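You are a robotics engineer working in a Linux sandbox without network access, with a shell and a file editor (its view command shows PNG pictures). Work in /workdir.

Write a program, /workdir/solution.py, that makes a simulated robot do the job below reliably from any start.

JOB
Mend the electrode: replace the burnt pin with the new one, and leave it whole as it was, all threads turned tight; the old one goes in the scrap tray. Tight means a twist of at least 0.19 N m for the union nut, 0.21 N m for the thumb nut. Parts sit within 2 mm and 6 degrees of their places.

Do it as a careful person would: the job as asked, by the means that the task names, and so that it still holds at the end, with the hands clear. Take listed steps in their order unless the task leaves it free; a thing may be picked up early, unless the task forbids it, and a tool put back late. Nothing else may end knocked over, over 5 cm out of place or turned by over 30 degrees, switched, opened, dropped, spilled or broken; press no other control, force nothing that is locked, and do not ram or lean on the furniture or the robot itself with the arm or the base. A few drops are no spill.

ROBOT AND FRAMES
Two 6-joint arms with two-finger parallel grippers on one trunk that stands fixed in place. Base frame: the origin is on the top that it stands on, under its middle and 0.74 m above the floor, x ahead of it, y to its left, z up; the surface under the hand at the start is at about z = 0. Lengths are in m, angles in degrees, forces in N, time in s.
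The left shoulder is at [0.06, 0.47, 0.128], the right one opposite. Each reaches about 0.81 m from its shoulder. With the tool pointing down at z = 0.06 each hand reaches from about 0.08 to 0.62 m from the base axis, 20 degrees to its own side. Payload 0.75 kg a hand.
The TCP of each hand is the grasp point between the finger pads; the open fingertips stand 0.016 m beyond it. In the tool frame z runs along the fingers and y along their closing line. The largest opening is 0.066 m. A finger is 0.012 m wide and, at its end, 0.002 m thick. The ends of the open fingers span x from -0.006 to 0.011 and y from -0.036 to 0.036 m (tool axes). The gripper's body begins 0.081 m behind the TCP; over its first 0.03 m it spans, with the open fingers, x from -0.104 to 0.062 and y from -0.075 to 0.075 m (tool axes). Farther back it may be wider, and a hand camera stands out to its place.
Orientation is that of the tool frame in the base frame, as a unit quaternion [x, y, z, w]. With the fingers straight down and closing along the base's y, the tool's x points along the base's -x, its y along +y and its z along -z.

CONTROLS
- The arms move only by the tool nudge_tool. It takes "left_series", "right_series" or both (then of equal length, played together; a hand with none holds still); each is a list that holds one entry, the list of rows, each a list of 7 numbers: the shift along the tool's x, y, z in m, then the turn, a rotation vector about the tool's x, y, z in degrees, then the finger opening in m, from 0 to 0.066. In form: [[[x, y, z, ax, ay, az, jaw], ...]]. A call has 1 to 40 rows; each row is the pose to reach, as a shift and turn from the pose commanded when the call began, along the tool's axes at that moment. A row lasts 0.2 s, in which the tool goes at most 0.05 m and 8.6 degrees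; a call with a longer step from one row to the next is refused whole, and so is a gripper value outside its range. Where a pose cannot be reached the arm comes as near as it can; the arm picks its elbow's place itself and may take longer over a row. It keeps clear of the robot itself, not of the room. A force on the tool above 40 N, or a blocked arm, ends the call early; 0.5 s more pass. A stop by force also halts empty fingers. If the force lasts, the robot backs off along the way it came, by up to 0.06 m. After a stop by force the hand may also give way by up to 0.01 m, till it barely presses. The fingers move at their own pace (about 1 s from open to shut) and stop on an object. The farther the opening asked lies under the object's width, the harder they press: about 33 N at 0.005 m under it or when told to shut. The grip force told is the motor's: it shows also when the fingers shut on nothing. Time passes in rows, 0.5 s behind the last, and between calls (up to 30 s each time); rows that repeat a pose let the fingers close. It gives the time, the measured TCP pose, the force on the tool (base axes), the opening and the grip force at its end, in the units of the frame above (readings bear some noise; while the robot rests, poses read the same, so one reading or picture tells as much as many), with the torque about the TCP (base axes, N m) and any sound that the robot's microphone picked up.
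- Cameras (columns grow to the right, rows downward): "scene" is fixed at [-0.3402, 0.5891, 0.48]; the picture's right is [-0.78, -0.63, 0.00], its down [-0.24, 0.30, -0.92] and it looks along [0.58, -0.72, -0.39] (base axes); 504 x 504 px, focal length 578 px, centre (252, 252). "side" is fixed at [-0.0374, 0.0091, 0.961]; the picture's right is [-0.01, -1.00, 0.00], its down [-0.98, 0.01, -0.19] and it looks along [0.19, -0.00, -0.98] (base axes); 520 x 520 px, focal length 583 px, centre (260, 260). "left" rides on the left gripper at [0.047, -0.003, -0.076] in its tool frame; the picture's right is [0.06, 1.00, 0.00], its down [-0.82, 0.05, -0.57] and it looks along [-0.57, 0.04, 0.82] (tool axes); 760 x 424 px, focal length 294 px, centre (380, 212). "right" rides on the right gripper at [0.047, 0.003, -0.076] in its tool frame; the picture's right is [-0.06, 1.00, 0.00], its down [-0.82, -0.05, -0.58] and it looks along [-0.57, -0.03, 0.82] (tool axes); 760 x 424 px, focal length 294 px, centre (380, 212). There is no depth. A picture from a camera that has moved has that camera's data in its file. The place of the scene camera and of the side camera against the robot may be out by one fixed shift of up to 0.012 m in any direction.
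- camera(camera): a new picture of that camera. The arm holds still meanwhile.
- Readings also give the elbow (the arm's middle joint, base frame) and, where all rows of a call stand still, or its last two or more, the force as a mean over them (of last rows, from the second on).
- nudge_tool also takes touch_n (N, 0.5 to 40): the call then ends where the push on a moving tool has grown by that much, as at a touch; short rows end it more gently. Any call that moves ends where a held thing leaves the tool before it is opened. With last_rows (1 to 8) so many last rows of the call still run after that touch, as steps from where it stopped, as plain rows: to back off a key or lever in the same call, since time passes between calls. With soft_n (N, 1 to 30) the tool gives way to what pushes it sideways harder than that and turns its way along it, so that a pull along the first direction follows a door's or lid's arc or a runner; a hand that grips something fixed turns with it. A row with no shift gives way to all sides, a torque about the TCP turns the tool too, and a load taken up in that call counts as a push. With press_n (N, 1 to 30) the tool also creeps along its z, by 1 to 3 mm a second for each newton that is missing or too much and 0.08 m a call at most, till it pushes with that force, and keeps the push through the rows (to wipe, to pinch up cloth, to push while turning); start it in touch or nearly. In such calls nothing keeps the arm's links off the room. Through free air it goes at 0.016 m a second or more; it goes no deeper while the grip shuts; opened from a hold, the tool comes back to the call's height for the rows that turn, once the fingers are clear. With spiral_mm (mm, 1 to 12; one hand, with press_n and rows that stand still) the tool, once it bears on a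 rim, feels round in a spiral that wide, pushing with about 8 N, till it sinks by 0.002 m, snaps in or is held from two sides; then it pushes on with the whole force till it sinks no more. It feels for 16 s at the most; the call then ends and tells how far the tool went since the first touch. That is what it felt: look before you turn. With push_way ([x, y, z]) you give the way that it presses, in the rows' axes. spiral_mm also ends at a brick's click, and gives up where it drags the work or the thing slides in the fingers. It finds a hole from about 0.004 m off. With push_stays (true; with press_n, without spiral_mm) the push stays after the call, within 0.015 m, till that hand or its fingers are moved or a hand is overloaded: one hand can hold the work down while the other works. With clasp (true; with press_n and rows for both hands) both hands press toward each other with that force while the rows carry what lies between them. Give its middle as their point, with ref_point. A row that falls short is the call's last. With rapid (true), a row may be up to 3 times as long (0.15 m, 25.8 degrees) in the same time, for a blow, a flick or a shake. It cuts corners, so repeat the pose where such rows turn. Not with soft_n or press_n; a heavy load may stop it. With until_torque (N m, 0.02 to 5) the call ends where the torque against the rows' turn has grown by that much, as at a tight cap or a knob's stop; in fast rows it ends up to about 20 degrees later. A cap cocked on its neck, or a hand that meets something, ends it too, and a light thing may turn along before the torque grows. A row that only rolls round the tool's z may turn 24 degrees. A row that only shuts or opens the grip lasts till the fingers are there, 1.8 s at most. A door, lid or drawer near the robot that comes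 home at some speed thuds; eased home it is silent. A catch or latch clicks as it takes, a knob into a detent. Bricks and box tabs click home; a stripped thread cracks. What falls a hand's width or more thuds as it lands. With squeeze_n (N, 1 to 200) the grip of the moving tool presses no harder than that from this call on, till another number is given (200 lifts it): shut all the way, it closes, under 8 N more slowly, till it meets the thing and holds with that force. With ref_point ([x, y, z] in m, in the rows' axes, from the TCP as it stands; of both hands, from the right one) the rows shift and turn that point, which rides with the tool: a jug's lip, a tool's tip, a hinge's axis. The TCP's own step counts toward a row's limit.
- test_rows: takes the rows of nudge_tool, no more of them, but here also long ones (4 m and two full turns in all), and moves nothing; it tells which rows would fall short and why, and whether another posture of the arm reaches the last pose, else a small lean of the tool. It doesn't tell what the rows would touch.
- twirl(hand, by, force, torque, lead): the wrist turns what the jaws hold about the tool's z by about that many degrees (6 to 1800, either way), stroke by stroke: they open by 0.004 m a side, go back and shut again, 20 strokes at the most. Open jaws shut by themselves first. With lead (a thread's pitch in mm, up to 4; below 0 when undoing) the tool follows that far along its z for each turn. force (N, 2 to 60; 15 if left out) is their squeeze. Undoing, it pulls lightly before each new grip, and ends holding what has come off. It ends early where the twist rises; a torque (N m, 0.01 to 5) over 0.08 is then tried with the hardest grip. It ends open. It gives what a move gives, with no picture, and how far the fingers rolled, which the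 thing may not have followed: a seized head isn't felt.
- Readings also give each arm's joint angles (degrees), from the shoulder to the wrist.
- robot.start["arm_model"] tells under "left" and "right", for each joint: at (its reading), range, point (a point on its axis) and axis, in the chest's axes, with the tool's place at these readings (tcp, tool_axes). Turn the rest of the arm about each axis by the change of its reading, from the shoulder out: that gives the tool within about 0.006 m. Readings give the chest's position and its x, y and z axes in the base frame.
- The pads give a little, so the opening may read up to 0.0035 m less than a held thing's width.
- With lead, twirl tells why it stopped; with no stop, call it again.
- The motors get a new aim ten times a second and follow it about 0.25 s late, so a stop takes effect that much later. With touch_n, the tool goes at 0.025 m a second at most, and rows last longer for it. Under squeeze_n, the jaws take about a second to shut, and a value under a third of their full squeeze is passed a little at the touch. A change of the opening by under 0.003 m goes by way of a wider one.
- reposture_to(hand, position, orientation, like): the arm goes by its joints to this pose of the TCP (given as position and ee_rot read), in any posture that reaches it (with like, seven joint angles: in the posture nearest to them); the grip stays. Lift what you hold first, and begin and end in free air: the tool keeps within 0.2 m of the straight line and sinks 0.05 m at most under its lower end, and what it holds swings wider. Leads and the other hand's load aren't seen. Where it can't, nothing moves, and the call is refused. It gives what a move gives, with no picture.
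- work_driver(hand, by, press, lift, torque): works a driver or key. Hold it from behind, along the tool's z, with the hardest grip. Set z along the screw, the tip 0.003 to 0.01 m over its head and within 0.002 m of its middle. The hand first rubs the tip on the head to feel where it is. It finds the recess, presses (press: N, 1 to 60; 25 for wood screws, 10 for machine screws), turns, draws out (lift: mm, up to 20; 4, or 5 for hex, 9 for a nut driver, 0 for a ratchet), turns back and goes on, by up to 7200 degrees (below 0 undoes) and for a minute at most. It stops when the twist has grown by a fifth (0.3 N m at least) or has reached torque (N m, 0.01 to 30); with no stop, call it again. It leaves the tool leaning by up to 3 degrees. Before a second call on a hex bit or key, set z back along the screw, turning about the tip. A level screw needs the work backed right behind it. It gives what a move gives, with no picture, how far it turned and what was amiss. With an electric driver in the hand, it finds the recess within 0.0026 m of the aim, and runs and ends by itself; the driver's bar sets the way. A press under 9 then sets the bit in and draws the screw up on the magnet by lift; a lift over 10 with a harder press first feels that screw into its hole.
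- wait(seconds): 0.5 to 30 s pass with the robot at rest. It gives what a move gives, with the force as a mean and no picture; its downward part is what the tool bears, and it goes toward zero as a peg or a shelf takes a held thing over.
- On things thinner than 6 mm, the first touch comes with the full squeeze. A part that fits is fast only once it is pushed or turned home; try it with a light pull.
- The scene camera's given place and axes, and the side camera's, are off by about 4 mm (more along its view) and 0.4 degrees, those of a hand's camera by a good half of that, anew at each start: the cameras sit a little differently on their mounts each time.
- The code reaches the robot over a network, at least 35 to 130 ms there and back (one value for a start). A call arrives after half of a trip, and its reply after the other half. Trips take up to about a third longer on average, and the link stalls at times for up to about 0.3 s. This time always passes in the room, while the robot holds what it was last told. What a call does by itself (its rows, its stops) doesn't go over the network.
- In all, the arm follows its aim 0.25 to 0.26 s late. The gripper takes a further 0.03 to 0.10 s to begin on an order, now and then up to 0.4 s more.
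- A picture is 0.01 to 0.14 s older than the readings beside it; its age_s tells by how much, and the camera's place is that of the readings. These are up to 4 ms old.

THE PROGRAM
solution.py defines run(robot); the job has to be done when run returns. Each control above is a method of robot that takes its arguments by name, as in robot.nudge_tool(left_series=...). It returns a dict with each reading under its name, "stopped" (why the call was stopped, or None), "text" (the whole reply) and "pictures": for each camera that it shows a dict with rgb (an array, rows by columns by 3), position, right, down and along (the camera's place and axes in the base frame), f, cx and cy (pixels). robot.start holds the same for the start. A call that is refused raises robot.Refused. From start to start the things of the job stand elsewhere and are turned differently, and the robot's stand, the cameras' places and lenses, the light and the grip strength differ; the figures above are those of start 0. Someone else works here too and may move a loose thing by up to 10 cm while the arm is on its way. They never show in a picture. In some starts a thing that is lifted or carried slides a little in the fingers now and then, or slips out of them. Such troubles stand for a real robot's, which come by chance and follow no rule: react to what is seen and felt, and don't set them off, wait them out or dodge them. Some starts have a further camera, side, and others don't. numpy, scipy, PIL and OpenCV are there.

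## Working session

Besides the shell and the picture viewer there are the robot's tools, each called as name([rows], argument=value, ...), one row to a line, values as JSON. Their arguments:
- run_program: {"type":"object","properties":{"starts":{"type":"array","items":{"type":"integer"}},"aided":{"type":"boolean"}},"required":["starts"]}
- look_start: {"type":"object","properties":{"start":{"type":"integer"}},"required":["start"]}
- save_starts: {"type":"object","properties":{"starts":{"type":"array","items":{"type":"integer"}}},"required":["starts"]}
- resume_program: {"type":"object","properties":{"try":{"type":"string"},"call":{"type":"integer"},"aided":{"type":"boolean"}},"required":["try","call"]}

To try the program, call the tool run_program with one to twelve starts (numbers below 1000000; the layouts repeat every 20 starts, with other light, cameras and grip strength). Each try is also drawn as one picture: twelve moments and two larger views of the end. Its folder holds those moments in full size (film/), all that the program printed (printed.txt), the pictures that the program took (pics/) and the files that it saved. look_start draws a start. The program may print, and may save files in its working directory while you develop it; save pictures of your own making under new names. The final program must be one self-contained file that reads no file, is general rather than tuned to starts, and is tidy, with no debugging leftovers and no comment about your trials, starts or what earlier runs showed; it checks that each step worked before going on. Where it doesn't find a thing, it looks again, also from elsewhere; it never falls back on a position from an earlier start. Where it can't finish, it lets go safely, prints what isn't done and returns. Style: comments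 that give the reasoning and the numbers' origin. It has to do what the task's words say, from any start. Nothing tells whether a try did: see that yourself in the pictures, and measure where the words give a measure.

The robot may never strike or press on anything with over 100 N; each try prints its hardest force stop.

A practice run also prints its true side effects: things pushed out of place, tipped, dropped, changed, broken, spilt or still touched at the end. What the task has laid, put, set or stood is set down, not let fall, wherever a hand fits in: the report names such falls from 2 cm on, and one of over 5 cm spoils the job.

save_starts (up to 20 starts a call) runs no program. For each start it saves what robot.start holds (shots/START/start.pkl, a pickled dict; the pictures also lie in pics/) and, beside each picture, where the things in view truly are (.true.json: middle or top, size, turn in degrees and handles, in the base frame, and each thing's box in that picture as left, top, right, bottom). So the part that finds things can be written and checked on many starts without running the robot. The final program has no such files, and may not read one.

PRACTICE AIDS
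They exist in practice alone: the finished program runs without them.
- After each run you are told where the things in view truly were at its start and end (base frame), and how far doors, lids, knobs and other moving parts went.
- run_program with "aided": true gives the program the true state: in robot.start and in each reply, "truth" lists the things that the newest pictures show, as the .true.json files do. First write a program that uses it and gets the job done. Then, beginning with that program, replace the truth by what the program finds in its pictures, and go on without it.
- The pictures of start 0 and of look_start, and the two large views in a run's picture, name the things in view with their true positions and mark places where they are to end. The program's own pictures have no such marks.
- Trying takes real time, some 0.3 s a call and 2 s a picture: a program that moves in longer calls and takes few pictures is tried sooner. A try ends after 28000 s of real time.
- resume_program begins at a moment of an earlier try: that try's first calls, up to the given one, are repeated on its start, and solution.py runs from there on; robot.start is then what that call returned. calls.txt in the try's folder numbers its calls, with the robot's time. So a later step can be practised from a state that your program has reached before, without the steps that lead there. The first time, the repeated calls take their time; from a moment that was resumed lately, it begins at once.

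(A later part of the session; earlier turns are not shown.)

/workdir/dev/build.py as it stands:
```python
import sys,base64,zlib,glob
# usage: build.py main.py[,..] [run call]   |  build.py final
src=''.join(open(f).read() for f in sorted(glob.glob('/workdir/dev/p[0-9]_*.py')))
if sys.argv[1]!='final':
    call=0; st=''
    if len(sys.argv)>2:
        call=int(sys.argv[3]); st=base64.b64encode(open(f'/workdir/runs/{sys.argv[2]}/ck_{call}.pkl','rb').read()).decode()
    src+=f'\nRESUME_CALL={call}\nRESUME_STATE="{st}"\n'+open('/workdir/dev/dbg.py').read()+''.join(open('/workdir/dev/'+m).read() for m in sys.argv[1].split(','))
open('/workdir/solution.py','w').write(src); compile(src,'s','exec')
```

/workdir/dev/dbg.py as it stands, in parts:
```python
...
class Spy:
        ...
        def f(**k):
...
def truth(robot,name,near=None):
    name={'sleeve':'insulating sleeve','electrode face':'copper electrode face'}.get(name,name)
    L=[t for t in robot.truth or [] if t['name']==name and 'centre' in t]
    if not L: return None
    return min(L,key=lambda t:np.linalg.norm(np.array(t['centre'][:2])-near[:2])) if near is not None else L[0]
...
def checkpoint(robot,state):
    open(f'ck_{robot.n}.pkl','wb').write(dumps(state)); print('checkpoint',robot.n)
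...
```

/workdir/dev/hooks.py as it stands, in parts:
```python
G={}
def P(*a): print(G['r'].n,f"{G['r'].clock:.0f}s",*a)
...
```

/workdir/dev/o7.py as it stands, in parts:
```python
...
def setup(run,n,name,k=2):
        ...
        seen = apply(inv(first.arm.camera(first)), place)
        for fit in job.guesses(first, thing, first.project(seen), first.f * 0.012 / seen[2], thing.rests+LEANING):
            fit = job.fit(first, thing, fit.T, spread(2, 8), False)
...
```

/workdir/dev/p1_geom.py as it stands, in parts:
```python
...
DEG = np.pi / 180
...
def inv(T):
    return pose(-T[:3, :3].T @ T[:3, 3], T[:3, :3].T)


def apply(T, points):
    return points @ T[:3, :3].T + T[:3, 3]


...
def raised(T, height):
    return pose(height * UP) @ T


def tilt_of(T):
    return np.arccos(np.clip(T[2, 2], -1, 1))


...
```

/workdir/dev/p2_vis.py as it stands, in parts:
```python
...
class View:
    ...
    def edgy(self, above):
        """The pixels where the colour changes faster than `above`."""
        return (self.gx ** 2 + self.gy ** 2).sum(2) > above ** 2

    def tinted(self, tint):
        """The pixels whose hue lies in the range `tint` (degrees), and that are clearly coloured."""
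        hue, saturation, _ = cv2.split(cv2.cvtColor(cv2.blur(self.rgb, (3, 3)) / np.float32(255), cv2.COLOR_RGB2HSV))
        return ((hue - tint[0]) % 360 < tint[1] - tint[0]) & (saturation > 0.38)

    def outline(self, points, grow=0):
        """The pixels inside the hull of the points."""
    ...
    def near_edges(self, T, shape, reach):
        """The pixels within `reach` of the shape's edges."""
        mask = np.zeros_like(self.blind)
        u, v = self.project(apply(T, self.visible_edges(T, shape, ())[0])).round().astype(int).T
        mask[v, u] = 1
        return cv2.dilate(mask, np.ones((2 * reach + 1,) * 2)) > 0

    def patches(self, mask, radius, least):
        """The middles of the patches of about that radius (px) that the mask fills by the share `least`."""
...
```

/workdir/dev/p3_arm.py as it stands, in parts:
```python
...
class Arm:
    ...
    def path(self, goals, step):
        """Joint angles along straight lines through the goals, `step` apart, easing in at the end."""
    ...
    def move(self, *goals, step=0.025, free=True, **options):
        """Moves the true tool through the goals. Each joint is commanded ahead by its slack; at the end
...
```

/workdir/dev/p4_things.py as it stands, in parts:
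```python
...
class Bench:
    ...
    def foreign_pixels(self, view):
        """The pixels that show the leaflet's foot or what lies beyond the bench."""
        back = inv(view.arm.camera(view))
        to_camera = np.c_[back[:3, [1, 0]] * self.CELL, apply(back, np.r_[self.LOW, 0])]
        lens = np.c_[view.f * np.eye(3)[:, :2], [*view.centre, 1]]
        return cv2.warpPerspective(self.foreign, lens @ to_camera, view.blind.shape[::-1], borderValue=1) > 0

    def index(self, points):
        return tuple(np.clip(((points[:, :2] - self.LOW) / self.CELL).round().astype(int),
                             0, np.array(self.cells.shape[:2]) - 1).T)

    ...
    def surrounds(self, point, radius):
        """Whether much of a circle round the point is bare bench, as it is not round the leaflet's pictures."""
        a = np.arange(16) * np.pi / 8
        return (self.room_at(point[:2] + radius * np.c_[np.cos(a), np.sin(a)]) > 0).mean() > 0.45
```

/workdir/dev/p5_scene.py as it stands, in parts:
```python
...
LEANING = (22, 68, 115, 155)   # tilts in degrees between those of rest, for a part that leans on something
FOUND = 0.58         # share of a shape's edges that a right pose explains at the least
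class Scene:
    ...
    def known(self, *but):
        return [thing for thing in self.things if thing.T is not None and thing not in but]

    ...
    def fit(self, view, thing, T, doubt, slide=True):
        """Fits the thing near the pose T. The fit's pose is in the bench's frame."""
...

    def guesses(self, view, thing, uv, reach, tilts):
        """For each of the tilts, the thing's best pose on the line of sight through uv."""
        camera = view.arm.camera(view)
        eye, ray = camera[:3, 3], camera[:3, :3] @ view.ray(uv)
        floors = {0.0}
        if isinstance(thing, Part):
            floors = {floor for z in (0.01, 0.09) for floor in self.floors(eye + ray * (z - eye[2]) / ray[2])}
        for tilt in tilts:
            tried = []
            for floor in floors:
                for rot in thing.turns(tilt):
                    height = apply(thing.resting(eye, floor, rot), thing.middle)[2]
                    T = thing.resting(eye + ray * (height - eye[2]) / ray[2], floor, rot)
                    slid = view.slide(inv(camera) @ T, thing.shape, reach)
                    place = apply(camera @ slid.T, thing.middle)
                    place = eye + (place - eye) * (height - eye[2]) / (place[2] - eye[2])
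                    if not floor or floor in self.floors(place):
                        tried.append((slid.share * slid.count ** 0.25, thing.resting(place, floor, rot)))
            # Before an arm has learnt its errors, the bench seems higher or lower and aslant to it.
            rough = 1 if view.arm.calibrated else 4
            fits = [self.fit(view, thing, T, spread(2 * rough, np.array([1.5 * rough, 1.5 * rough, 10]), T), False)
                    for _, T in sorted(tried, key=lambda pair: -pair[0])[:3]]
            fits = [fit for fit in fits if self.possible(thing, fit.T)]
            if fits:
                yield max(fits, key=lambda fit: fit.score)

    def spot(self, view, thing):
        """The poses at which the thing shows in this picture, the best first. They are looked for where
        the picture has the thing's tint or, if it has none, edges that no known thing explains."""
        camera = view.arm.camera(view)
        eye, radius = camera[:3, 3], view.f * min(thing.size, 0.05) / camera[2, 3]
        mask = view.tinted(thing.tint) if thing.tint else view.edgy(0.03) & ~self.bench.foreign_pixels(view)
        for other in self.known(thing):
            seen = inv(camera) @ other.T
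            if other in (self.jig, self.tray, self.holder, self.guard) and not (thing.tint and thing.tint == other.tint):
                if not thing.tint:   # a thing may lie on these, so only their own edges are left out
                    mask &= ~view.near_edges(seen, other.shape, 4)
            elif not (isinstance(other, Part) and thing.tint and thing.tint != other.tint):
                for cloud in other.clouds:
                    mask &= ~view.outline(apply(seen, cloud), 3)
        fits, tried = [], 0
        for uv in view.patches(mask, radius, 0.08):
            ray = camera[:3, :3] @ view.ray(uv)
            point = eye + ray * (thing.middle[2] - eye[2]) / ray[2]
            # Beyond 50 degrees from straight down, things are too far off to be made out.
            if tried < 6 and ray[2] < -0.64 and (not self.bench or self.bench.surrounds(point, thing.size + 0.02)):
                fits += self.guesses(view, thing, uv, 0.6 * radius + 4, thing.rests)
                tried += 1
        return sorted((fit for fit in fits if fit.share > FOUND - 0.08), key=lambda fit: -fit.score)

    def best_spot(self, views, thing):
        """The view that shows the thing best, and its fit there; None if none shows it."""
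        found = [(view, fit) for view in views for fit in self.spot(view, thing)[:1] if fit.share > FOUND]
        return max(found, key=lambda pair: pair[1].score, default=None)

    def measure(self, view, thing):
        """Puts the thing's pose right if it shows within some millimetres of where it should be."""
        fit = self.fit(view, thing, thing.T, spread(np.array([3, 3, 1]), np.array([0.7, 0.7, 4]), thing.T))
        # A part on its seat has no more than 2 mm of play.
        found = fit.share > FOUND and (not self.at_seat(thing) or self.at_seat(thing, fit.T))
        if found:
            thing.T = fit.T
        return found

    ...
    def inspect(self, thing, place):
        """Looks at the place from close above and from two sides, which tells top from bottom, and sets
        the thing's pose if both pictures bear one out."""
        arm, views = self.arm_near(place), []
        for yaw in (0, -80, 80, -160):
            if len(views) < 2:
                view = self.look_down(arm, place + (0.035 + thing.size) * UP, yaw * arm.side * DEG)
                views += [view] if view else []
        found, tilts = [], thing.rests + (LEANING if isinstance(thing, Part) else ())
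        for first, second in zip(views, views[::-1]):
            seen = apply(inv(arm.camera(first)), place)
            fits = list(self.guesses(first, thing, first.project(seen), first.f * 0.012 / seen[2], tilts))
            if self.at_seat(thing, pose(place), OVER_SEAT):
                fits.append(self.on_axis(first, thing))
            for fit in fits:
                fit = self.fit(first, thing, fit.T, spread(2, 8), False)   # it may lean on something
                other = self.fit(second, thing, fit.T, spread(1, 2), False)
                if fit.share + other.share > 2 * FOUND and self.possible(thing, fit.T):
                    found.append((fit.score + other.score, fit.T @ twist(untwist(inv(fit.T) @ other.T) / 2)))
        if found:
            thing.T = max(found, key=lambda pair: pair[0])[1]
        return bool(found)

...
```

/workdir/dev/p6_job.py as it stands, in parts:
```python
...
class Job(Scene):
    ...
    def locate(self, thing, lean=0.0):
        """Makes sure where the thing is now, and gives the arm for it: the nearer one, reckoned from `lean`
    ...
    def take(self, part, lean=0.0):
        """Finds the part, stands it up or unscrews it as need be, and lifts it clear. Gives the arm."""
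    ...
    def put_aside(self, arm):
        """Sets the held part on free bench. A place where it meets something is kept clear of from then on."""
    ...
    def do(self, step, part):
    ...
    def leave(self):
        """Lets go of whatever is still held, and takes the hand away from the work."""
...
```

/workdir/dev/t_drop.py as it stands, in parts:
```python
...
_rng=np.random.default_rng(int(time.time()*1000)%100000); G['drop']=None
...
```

View /tmp/m.png

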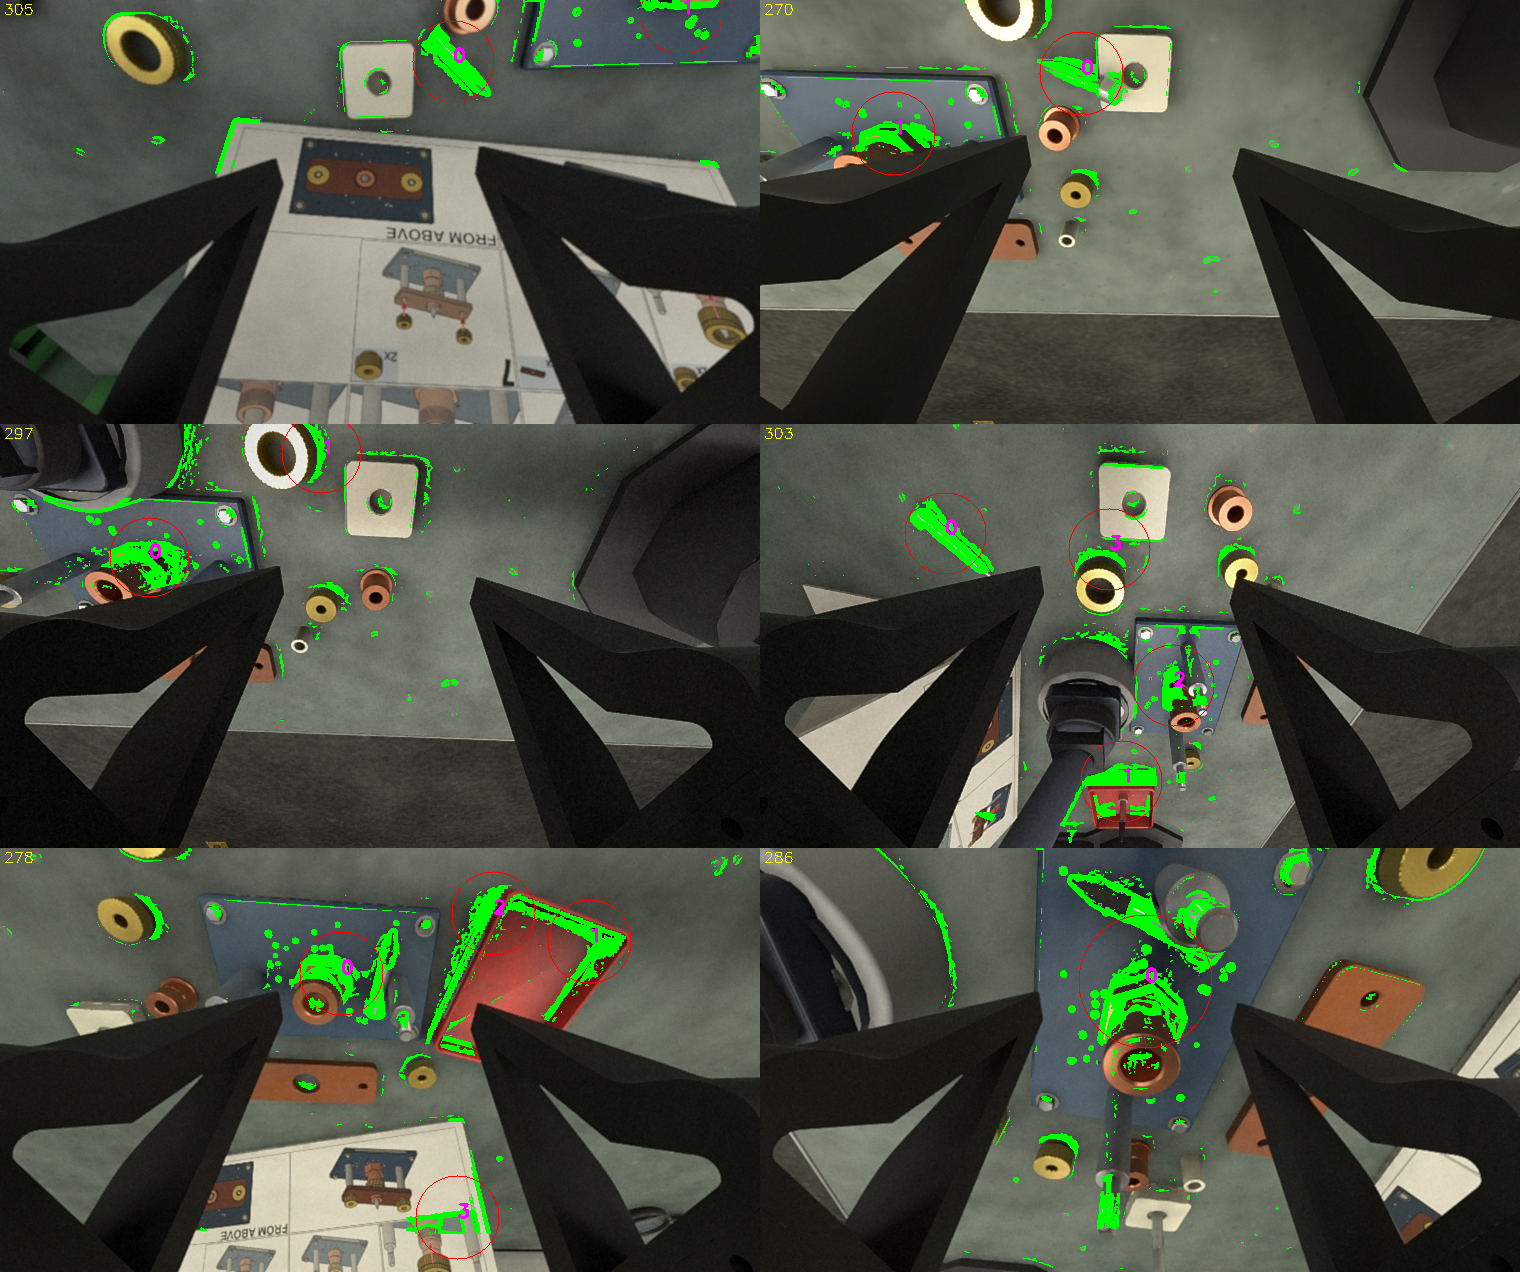

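```bash
cd /workdir; python3 - <<'EOF'
p='dev/p5_scene.py'; s=open(p).read()
a=s.index("    def spot(self, view, thing):"); b=s.index("    def measure(self, view, thing):")
s=s[:a]+'''    def spot(self, view, thing):
        """The fits of the thing in this picture, the likeliest first. It is looked for where the picture
        has its tint or, if it has none, edges that no known thing explains."""
        camera = view.arm.camera(view)
        eye, radius = camera[:3, 3], view.f * min(thing.size, 0.05) / camera[2, 3]
        mask = view.tinted(thing.tint) if thing.tint else view.edgy(0.03) & ~self.bench.foreign_pixels(view)
        for other in self.known(thing):
            seen = inv(camera) @ other.T
            if not thing.tint and other in (self.jig, self.tray, self.holder, self.guard):
                mask &= ~view.near_edges(seen, other.shape, 4)
            for solid, cloud in zip(other.shape, other.clouds):
                alike = not (thing.tint and other.tint) or thing.tint == other.tint
                if alike and (not solid.core.any() or thing.tint and other.tint):   # it may lie on a flat piece
                    mask &= ~view.outline(apply(seen, cloud), 3)
        tried = 0
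        for uv in view.patches(mask, radius, 0.08):
            ray = camera[:3, :3] @ view.ray(uv)
            point = eye + ray * (thing.middle[2] - eye[2]) / ray[2]
            # Beyond 50 degrees from straight down, things are too far off to be made out.
            if tried < 6 and ray[2] < -0.64 and (not self.bench or self.bench.surrounds(point, thing.size + 0.02)):
                tried += 1
                fits = [fit for fit in self.guesses(view, thing, uv, 0.6 * radius + 4) if fit.share > FOUND - 0.08]
                yield from sorted(fits, key=lambda fit: -fit.score)[:2]

    def best_spot(self, views, thing):
        """The view that shows the thing best, and its fit there; None if none shows it."""
        found = [(view, fit) for view in views for fit in self.spot(view, thing) if fit.share > FOUND]
        return max(found, key=lambda pair: pair[1].score, default=None)

'''+s[b:]
s=s.replace('''    def guesses(self, view, thing, uv, reach, tilts):
        """For each of the tilts, the thing's best pose on the line of sight through uv."""
        camera = view.arm.camera(view)
        eye, ray = camera[:3, 3], camera[:3, :3] @ view.ray(uv)
        floors = {0.0}
        if isinstance(thing, Part):
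''','''    def guesses(self, view, thing, uv, reach):
        """For each tilt that the thing may have, its best pose on the line of sight through uv."""
        camera = view.arm.camera(view)
        eye, ray = camera[:3, 3], camera[:3, :3] @ view.ray(uv)
        floors, tilts = {0.0}, thing.rests
        if isinstance(thing, Part):
            tilts += LEANING
''')
s=s.replace('''        found, tilts = [], thing.rests + (LEANING if isinstance(thing, Part) else ())
''','''        found = []
''').replace("first.f * 0.012 / seen[2], tilts))","first.f * 0.012 / seen[2]))")
open(p,'w').write(s)
EOF
cat > /tmp/b.py <<'EOF'
import sys,time; sys.path.insert(0,'/workdir/dev')
from o7 import *
from multiprocessing import Pool
def one(a):
    run,n,name=a
    job,views,thing,d,R=setup(run,n,name,1); t=truth(R,name); t0=time.time()
    if not hasattr(job.bench,'foreign'): job.bench.foreign=np.zeros(job.bench.room.shape,np.uint8)
    fits=list(job.spot(views[0],thing))
    return f"{run} {n} {time.time()-t0:.0f}s true {t and np.array(t['centre'])*1000} "+' '.join(f"{apply(d['base']@f.T,thing.middle)*1000}{tilt_of(f.T)/DEG:.0f}:{f.share:.2f}/{f.count}" for f in fits[:5])
J=[('022_start33',305,'new pin'),('022_start28',270,'new pin'),('022_start28',324,'new pin'),('022_start37',297,'new pin'),('022_start37',303,'new pin'),('022_start35',278,'burnt pin'),('022_start35',284,'burnt pin'),('022_start35',286,'burnt pin')]
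with Pool(2) as p:
    for s in p.map(one,J): print(s)
EOF
python3 /tmp/b.py; cat dev/o5.py
```

```text
022_start33 305 2s true [ 202. -129.    7.] [ 203.1 -130.1    7.1]93:0.59/79 [ 202.9 -130.4   15.3]115:0.57/77
022_start28 270 2s true [ 92. 149.  14.] [ 89.5 149.1  15.6]114:0.64/81 [ 84.4 150.3  32.9]22:0.53/88
022_start28 324 2s true [-38. 240.   7.] [-39.5 240.4   5. ]94:0.53/83 [-66.  416.1  19.4]68:0.80/38 [-67.2 419.5  14.8]115:0.91/24
022_start37 297 4s true [-105.  149.    7.] [11.7 59.2 13.9]115:0.57/62 [ 45.6 -22.   16.3]94:0.52/34 [ 41.8 -16.8  33.2]22:0.52/25 [ 12.2 140.1  33.7]22:0.60/68 [  3.2 135.4  14.1]115:0.73/13
022_start37 303 3s true [-105.  149.    7.] [-102.4  148.8    7.1]94:0.77/61 [ 25.3 139.6  33.4]23:0.50/67 [50.3 53.3 15.6]115:0.61/55 [52.2 51.5 18.4]68:0.61/48
022_start35 278 5s true [141.  46.  19.] [129.4 216.9  15.1]115:0.61/65 [ 99.7 196.7   6.2]94:0.60/61 [111.7 113.3  18.8]68:0.74/83 [109.7 116.9  11.4]94:0.74/79 [142.1  45.6  16. ]94:0.75/83
022_start35 284 2s true [141.  46.  19.] [141.2  46.5  16.9]94:0.97/122 [140.6  41.9  27.9]70:0.78/136
022_start35 286 2s true [141.  46.  19.] [141.5  45.3  17.3]93:1.00/97 [132.5  46.6  14.7]115:0.74/70
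# offline: survey on all dumps
import sys; sys.path.insert(0,'/workdir/dev')
from lib import *
from multiprocessing import Pool
def one(run):
    job,_,_=loads(open(f'/workdir/runs/{run}/ck_15.pkl','rb').read())
    views=[]
    for n in vlist(run)[:6]:
        d=vw(run,n); w=mkview(d); w.arm=[a for a in job.arms if a.name==d['arm']][0]; w.q=d['q']; w.n=n; views.append(w)
    d['base']=inv(job.trunk.T); job.holder.T=None; job.new_pin.T=None; job.tray.T=None
    ok=job.make_out(views)
    s=f"{run} {ok} {apply(d['base'],job.new_pin.place)*1000 if ok else ''} {apply(d['base'],job.tray.place)*1000}"
    job.holder.T=None; job.new_pin.T=None; job.bench=Bench(views,job.jig,job.known())
    for w in views:
        s+=' |'+' '.join(f"{apply(d['base']@f.T,job.holder.middle)[:2].round(2)*100}{f.share:.2f}/{f.count}" for f in job.spot(w,job.holder)[:2])
    return s
runs=[f.split('/')[-2] for f in sorted(glob.glob('/workdir/runs/0[12]*/ck_15.pkl')) if f.split('/')[-2][:3] in('018','019','021')]
with Pool(2) as p:
    for s in p.map(one,runs): print(s)
```

```bash
cd /workdir; sed -i 's/job.spot(w,job.holder)\[:2\]/list(job.spot(w,job.holder))[:2]/' dev/o5.py; sed -i 's/, first.f \* 0.012 \/ seen\[2\], thing.rests+LEANING)/, first.f * 0.012 \/ seen[2])/' dev/o7.py; time python3 dev/o5.py | cut -c1-200; time python3 dev/o6.py 022 2>&1 | cut -c1-150 | head -70
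cat > dev/t_pin.py <<'EOF'
def main(robot,job,first):
    for k in range(first,2):
        checkpoint(robot,(job,k,G.get('jig'))); P('=====',k)
        G['drop']=_rng.uniform(0.025,0.06) if k==0 else _rng.uniform(0.008,0.018)
        def step(part):
            arm=job.take(part)
            if G['drop']: arm.move(raised(arm.tool,0.07))
            job.put_aside(arm); job.locate(part)
        job.do(step,job.new_pin)
    job.leave(); P('DONE')
EOF
python3 dev/build.py hooks.py,t_drop.py,t_pin.py
```

```text
022_start28 116 spatter guard True 6.9s tilt 0 true 0 err [-0.2 -0.2 -0.2] | old 0.3
022_start28 274 new pin False 3.4s true 113 err [  46.4 -148.3   29. ] | old 156.4
022_start28 282 new pin False 3.3s true 113 err [  58. -149.   59.] | old 158.9
022_start28 293 new pin False 3.2s true 113 err [  58. -149.   59.] | old False
022_start28 302 new pin False 4.5s true 113 err [  12.4 -349.2   -8.7] | old False
022_start28 309 new pin True 4.4s tilt 114 true 113 err [ 0.7 -0.8 -0.1] | old 113.9
022_start28 328 new pin False 1.5s true 94 err [-27.1 186.7  -0.9] | old False
022_start28 334 new pin True 2.7s tilt 92 true 94 err [ 0.2 -0.2 -3.2] | old False
022_start28 350 new pin True 3.6s tilt 96 true 94 err [ 206.7 -160.9   -0.9] | old False
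022_start33 122 spatter guard True 6.9s tilt 6 true 6 err [-0.5 -0.1 -0.2] | old 5.7
022_start33 169 union nut False 6.6s true 25 err [  0.   -2.  -21.1] | old False
022_start33 175 union nut True 6.7s tilt 24 true 25 err [-0.2 -0.5  0.1] | old 24.2
022_start33 196 union nut False 2.2s true 0 err [-56.3  68.6  -0.2] | old False
022_start33 204 union nut True 2.2s tilt 1 true 0 err [0.4 0.1 1.9] | old 0.7
022_start33 256 sleeve True 2.8s tilt 1 true 0 err [-0.4 -0.5  2.9] | old 1.3
022_start33 309 new pin False 3.1s true 94 err [-40.3 125.   26. ] | old 157.3
022_start33 321 new pin False 3.0s true 94 err [-52. 129.  66.] | old 161.7
022_start33 327 new pin False 2.9s true 94 err [-52. 129.  66.] | old 163.8
022_start33 339 new pin False 3.0s true 94 err [-52. 129.  66.] | old 161.7
022_start33 350 new pin False 3.1s true 94 err [-52. 129.  66.] | old 161.9
022_start35 157 union nut True 5.7s tilt 1 true 0 err [ 0.3 -0.2 -0.9] | old 0.8
022_start35 211 electrode face True 5.1s tilt 1 true 0 err [-0.3 -0.3  0.2] | old 0.8
022_start35 246 sleeve True 3.1s tilt 1 true 0 err [ 0.1 -0.3  0.7] | old 1.0
022_start35 282 burnt pin False 4.8s true 94 err [-31.8  71.4  -7.6] | old False
022_start35 286 burnt pin False 3.6s true 94 err [  1.7 -25.5 -12.5] | old 164.9
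022_start35 301 burnt pin False 3.4s true 94 err [  9. -46.  54.] | old 153.2
022_start35 309 burnt pin False 3.4s true 94 err [  9. -46.  54.] | old 158.7
022_start35 317 burnt pin False 3.4s true 94 err [  9. -46.  54.] | old 157.1
022_start35 328 burnt pin False 3.5s true 94 err [  9. -46.  54.] | old 158.0
022_start35 336 burnt pin True 3.6s tilt 92 true 94 err [ 11.4  -3.1 -10.4] | old 153.3
022_start35 344 burnt pin False 3.7s true 94 err [  9. -46.  54.] | old 156.0
022_start35 355 burnt pin False 3.7s true 94 err [  9. -46.  54.] | old 156.9
022_start35 363 burnt pin False 3.7s true 94 err [  9. -46.  54.] | old 153.7
022_start35 371 burnt pin False 3.7s true 94 err [  9. -46.  54.] | old 156.8
022_start35 382 burnt pin False 3.8s true 94 err [  9. -46.  54.] | old 156.9
022_start35 390 burnt pin True 3.8s tilt 67 true 94 err [ 0.6 -4.2 -0.1] | old 155.6
022_start35 398 burnt pin True 3.8s tilt 69 true 94 err [-0.8 -3.2 -0.9] | old 156.0
022_start37 180 electrode face True 5.1s tilt 0 true 0 err [ 0.6 -0.3 -1.3] | old 0.1
022_start37 225 sleeve True 3.0s tilt 0 true 0 err [ 0.1  0.1 -0.5] | old 0.2
022_start37 261 burnt pin True 3.7s tilt 0 true 0 err [ 0.   0.3 -0.6] | old 0.4
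022_start37 301 new pin False 3.4s true 94 err [ 193.7 -149.    36.5] | old False
022_start37 307 new pin True 2.8s tilt 89 true 94 err [-0.6 -1.3 -1.3] | old False
022_start37 313 new pin False 1.5s true 94 err [ 27.3 280.1  -1.6] | old False
022_start37 319 new pin False 3.5s true 94 err [120.  -21.2  26.1] | old False
022_start37 325 new pin False 4.7s true 94 err [220.  -60.1   9.3] | old False
022_start37 336 new pin True 4.6s tilt 70 true 94 err [  93.1 -397.    13.5] | old False
022_start37 360 new pin True 2.8s tilt 91 true 94 err [-0.8 -2.6 -4.4] | old False
022_start37 366 new pin False 1.3s true 94 err [ 48.5 277.2  -0.2] | old False
022_start37 381 new pin False 4.6s true 94 err [  94.7 -391.6    4.5] | old False
022_start37 396 new pin False 3.6s true 94 err [ 212.9 -155.2   35.7] | old 161.2
022_start37 402 new pin False 3.3s true 94 err [ 205. -149.   66.] | old 159.4
022_start37 408 new pin False 3.2s true 94 err [ 205. -149.   66.] | old 159.3
022_start37 415 new pin False 3.2s true 94 err [ 205. -149.   66.] | old 159.9
022_start37 421 new pin False 3.1s true 94 err [ 205. -149.   66.] | old 158.9
022_start37 433 new pin False 3.1s true 94 err [ 205. -149.   66.] | old 158.9
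022_start37 439 new pin False 3.3s true 94 err [ 205. -149.   66.] | old 159.4
022_start37 445 new pin False 3.2s true 94 err [ 205. -149.   66.] | old 18.3
022_start37 452 new pin False 3.2s true 94 err [ 205. -149.   66.] | old False
022_start37 461 new pin False 4.5s true 94 err [ 159.5 -349.     7.4] | old False
022_start37 466 new pin False 3.7s true 94 err [ 216.6 -146.7   26.1] | old 157.9
022_start37 472 new pin False 3.1s true 94 err [ 205. -149.   66.] | old 159.2
022_start37 484 new pin False 3.0s true 94 err [ 205. -149.   66.] | old 160.4
022_start37 490 new pin False 3.0s true 94 err [ 205. -149.   66.] | old 160.3
022_start37 496 new pin False 3.0s true 94 err [ 205. -149.   66.] | old 159.2multiprocessing.pool.RemoteTraceback: 
"""
Traceback (most recent call last):
  File "/workdir/dev/o5.py", line 11, in one
    ok=job.make_out(views)
  File "<string>", line 342, in make_out
  File "<string>", line 230, in best_spot
  File "<string>", line 225, in spot
  File "<string>", line 198, in guesses
  File "<string>", line 148, in fit
AttributeError: 'Job' object has no attribute 'pins'
"""

The above exception was the direct cause of the following exception:

Traceback (most recent call last):
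  File "/workdir/dev/o5.py", line 19, in <module>
    for s in p.map(one,runs): print(s)
             ~~~~~^^^^^^^^^^
AttributeError: 'Job' object has no attribute 'pins'

real	0m1.981s
user	0m3.238s
sys	0m0.361s

real	1m59.832s
user	3m52.824s
sys	0m1.452s
```

```bash
cd /workdir; sed -i 's/^    views=\[\]$/    views=[]; job.pins=[job.old_pin,job.new_pin]/' dev/o5.py; python3 dev/o5.py | cut -c1-110
```

```text
018_start1 True [ 38.  192.4  36.8] [  38.2 -261.    13.7] |[ 4. 19.]0.64/61 |[ 4. 19.]0.74/94 |[ 4. 19.]0.86/
018_start12 True [ 40.7 192.9  37.1] [  40.1 -260.9   13.4] |[ 4. 19.]0.60/55 |[ 4. 19.]0.73/94 | | | |[ 4. 19
018_start14 True [ 218.2 -188.5   36.9] [157.4 159.2  13.9] | | |[ 22. -19.]0.79/73 |[ 22. -19.]0.75/85 |[ 22.
018_start2 True [ 210.8 -189.9   37.2] [209.1 264.7  13.6] | | |[ 21. -19.]0.78/73 |[ 21. -19.]0.76/85 |[ 21. 
018_start5 True [ 93.9 192.1  36.9] [  96.3 -260.6   13.7] |[ 9. 19.]0.76/84 |[ 9. 19.]0.76/94 | | | |[ 9. 19.
018_start9 True [ 207.9 -193.7   36.8] [213.3 259.   13.6] | | |[ 21. -19.]0.79/73 [45. 23.]0.57/33 |[ 21. -19
019_start10 True [ 219.7 -190.1   36.9] [217.7 263.   13.2] | | |[ 22. -19.]0.81/73 |[ 22. -19.]0.73/85 [3. 1.
019_start15 True [ 215.5 -189.    36.9] [152.4 159.7  13.5] | | |[ 21. -19.]0.77/73 |[ 21. -19.]0.74/85 [ 3. -
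019_start17 True [ 47.9 191.2  37.2] [  48.3 -265.4   13.4] |[ 5. 19.]0.71/69 |[ 5. 19.]0.78/94 | | | |[ 5. 19
019_start3 True [ 214.6 -187.4   37.1] [206.8 265.9  13.7] | | |[ 21. -18.]0.79/73 |[ 21. -19.]0.75/85 |[ 21. 
019_start4 True [ 215.7 -188.9   36.3] [210.4 265.9  13.5] | | |[ 22. -19.]0.78/73 |[ 22. -19.]0.77/85 |[ 22. 
019_start8 True [ 95.7 192.3  37. ] [  96.6 -261.6   13.5] |[10. 19.]0.78/84 |[10. 19.]0.82/94 |[10. 19.]0.88/
021_start11 True [ 218.5 -191.9   36.7] [220.  262.2  14. ] | | |[ 22. -19.]0.76/73 |[ 22. -19.]0.78/85 [3. 2.
021_start113 True [ 208.2 -194.5   37.4] [210.6 259.   13.2] | | |[ 21. -19.]0.80/67 |[ 21. -19.]0.75/85 |[ 21
021_start16 True [ 212.6 -197.6   36.7] [219.6 256.3  13.6] | | |[ 21. -20.]0.77/73 |[ 21. -20.]0.73/85 [3. 0.
021_start18 True [ 214.7 -194.6   36.8] [215.7 260.6  13.1] | | |[ 21. -19.]0.80/73 |[ 21. -19.]0.74/85 |[ 21.
021_start19 True [ 211.1 -195.7   36.4] [216.9 258.3  13.6] | | |[ 21. -19.]0.80/73 |[ 21. -19.]0.75/85 [ 3. -
021_start33 True [ 208.6 -192.7   37.3] [212.4 258.7  13.2] | | |[ 21. -19.]0.82/73 |[ 21. -20.]0.72/85 [ 3. -
```

run_program(starts=[33,28,37,35], aided=true)

```text
start 33: the program ran to its end; ended at 404 s after 151 calls; force stops 0; side effects: none; picture: runs/023_start33/film.png
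truly, at the start (base frame, m): new pin middle [0.21, -0.19, 0.037], turned -90.0 degrees; copper electrode face middle [0.15, 0.0, 0.074], turned -90.0 degrees; spatter guard middle [0.15, 0.0, 0.077], turned -90.0 degrees; union nut middle [0.15, 0.0, 0.061], turned -90.0 degrees; thumb nut middle [0.15, 0.058, 0.091], turned -90.0 degrees; thumb nut middle [0.15, -0.058, 0.091], turned -90.0 degrees; burnt pin middle [0.15, 0.0, 0.073], turned -90.0 degrees; scrap tray top [0.21, 0.26, 0.004], turned -87.0 degrees; leaflet middle [0.358, -0.111, 0.133], turned -97.0 degrees; scrap tray middle [0.21, 0.26, 0.014], turned -87.0 degrees
truly, at the end (base frame, m): new pin middle [0.191, -0.13, 0.006], turned -52.0 degrees; copper electrode face middle [0.15, 0.0, 0.074], turned -90.0 degrees; spatter guard middle [0.15, 0.0, 0.077], turned -90.0 degrees; union nut middle [0.15, 0.0, 0.061], turned -90.0 degrees; thumb nut middle [0.15, 0.058, 0.091], turned -90.0 degrees; thumb nut middle [0.15, -0.058, 0.091], turned -90.0 degrees; burnt pin middle [0.15, 0.0, 0.073], turned -90.0 degrees; scrap tray top [0.21, 0.26, 0.004], turned -87.0 degrees; leaflet middle [0.358, -0.111, 0.133], turned -97.0 degrees; scrap tray middle [0.21, 0.26, 0.014], turned -87.0 degrees
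5 retries; 7 searches; <run_path>.Trouble: gave up on the new pin | real 508 cpu 63

start 28: the program ran to its end; ended at 646 s after 236 calls; force stops 0; side effects: none; picture: runs/023_start28/film.png
truly, at the start (base frame, m): new pin middle [0.09, 0.19, 0.037], turned 90.0 degrees; copper electrode face middle [0.15, 0.0, 0.074], turned 90.0 degrees; spatter guard middle [0.15, 0.0, 0.077], turned 90.0 degrees; union nut middle [0.15, 0.0, 0.061], turned 90.0 degrees; thumb nut middle [0.15, -0.058, 0.091], turned 90.0 degrees; thumb nut middle [0.15, 0.058, 0.091], turned 90.0 degrees; burnt pin middle [0.15, 0.0, 0.073], turned 90.0 degrees; scrap tray top [0.09, -0.26, 0.004], turned 93.0 degrees; scrap tray middle [0.09, -0.26, 0.014], turned 93.0 degrees
truly, at the end (base frame, m): new pin middle [0.171, 0.17, 0.033], turned 101.0 degrees; copper electrode face middle [0.15, 0.0, 0.074], turned 90.0 degrees; spatter guard middle [0.15, 0.0, 0.077], turned 90.0 degrees; union nut middle [0.15, 0.0, 0.061], turned 90.0 degrees; thumb nut middle [0.15, -0.058, 0.091], turned 90.0 degrees; thumb nut middle [0.15, 0.058, 0.091], turned 90.0 degrees; burnt pin middle [0.15, 0.0, 0.073], turned 90.0 degrees; scrap tray top [0.09, -0.26, 0.004], turned 93.0 degrees; scrap tray middle [0.09, -0.26, 0.014], turned 93.0 degrees
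4 retries; 3 searches; 235 642s measure True 0.74 154 new pin at [171.7 169.8  33.3] tilt 0.2 err [ 0.7 | 236 646s DONE | real 887 cpu 156

start 37: the program ran to its end; ended at 1362 s after 437 calls; force stops 0; side effects: none; picture: runs/023_start37/film.png
truly, at the start (base frame, m): new pin middle [0.04, 0.19, 0.037], turned 90.0 degrees; copper electrode face middle [0.1, 0.0, 0.074], turned 90.0 degrees; spatter guard middle [0.1, 0.0, 0.077], turned 90.0 degrees; union nut middle [0.1, 0.0, 0.061], turned 90.0 degrees; thumb nut middle [0.1, -0.058, 0.091], turned 90.0 degrees; thumb nut middle [0.1, 0.058, 0.091], turned 90.0 degrees; burnt pin middle [0.1, 0.0, 0.073], turned 90.0 degrees; scrap tray top [0.04, -0.26, 0.004], turned 93.0 degrees; scrap tray middle [0.04, -0.26, 0.014], turned 93.0 degrees
truly, at the end (base frame, m): new pin middle [0.121, 0.17, 0.033], turned 99.0 degrees; copper electrode face middle [0.1, 0.0, 0.074], turned 90.0 degrees; spatter guard middle [0.1, 0.0, 0.077], turned 90.0 degrees; union nut middle [0.1, 0.0, 0.061], turned 90.0 degrees; thumb nut middle [0.1, -0.058, 0.091], turned 90.0 degrees; thumb nut middle [0.1, 0.058, 0.091], turned 90.0 degrees; burnt pin middle [0.1, 0.0, 0.073], turned 90.0 degrees; scrap tray top [0.04, -0.26, 0.004], turned 93.0 degrees; scrap tray middle [0.04, -0.26, 0.014], turned 93.0 degrees; leaflet middle [-0.202, -0.12, 0.133], turned 79.0 degrees
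6 retries; 6 searches; <run_path>.Trouble: gave up on the new pin | real 1821 cpu 388

start 35: the program ran to its end; ended at 272 s after 114 calls; force stops 0; side effects: none; picture: runs/023_start35/film.png
truly, at the start (base frame, m): new pin middle [0.21, -0.19, 0.037], turned -90.0 degrees; copper electrode face middle [0.15, 0.0, 0.074], turned -90.0 degrees; spatter guard middle [0.15, 0.0, 0.077], turned -90.0 degrees; union nut middle [0.15, 0.0, 0.061], turned -90.0 degrees; thumb nut middle [0.15, 0.058, 0.091], turned -90.0 degrees; thumb nut middle [0.15, -0.058, 0.091], turned -90.0 degrees; burnt pin middle [0.15, 0.0, 0.073], turned -90.0 degrees; scrap tray top [0.152, 0.156, 0.004], turned -14.0 degrees; leaflet middle [0.461, -0.028, 0.133], turned -75.0 degrees; scrap tray middle [0.152, 0.156, 0.014], turned -14.0 degrees
truly, at the end (base frame, m): new pin middle [0.274, -0.197, 0.033], turned -101.0 degrees; copper electrode face middle [0.15, 0.0, 0.074], turned -90.0 degrees; spatter guard middle [0.15, 0.0, 0.077], turned -90.0 degrees; union nut middle [0.15, 0.0, 0.061], turned -90.0 degrees; thumb nut middle [0.15, 0.058, 0.091], turned -90.0 degrees; thumb nut middle [0.15, -0.058, 0.091], turned -90.0 degrees; burnt pin middle [0.15, 0.0, 0.073], turned -90.0 degrees; scrap tray top [0.152, 0.156, 0.004], turned -14.0 degrees; scrap tray middle [0.152, 0.156, 0.014], turned -14.0 degrees; leaflet middle [0.461, -0.028, 0.133], turned -75.0 degrees
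2 retries; 2 searches; 113 267s measure True 0.63 144 new pin at [ 274.  -198.    34.1] tilt 0.1 err [  | 114 272s DONE | real 373 cpu 51
```

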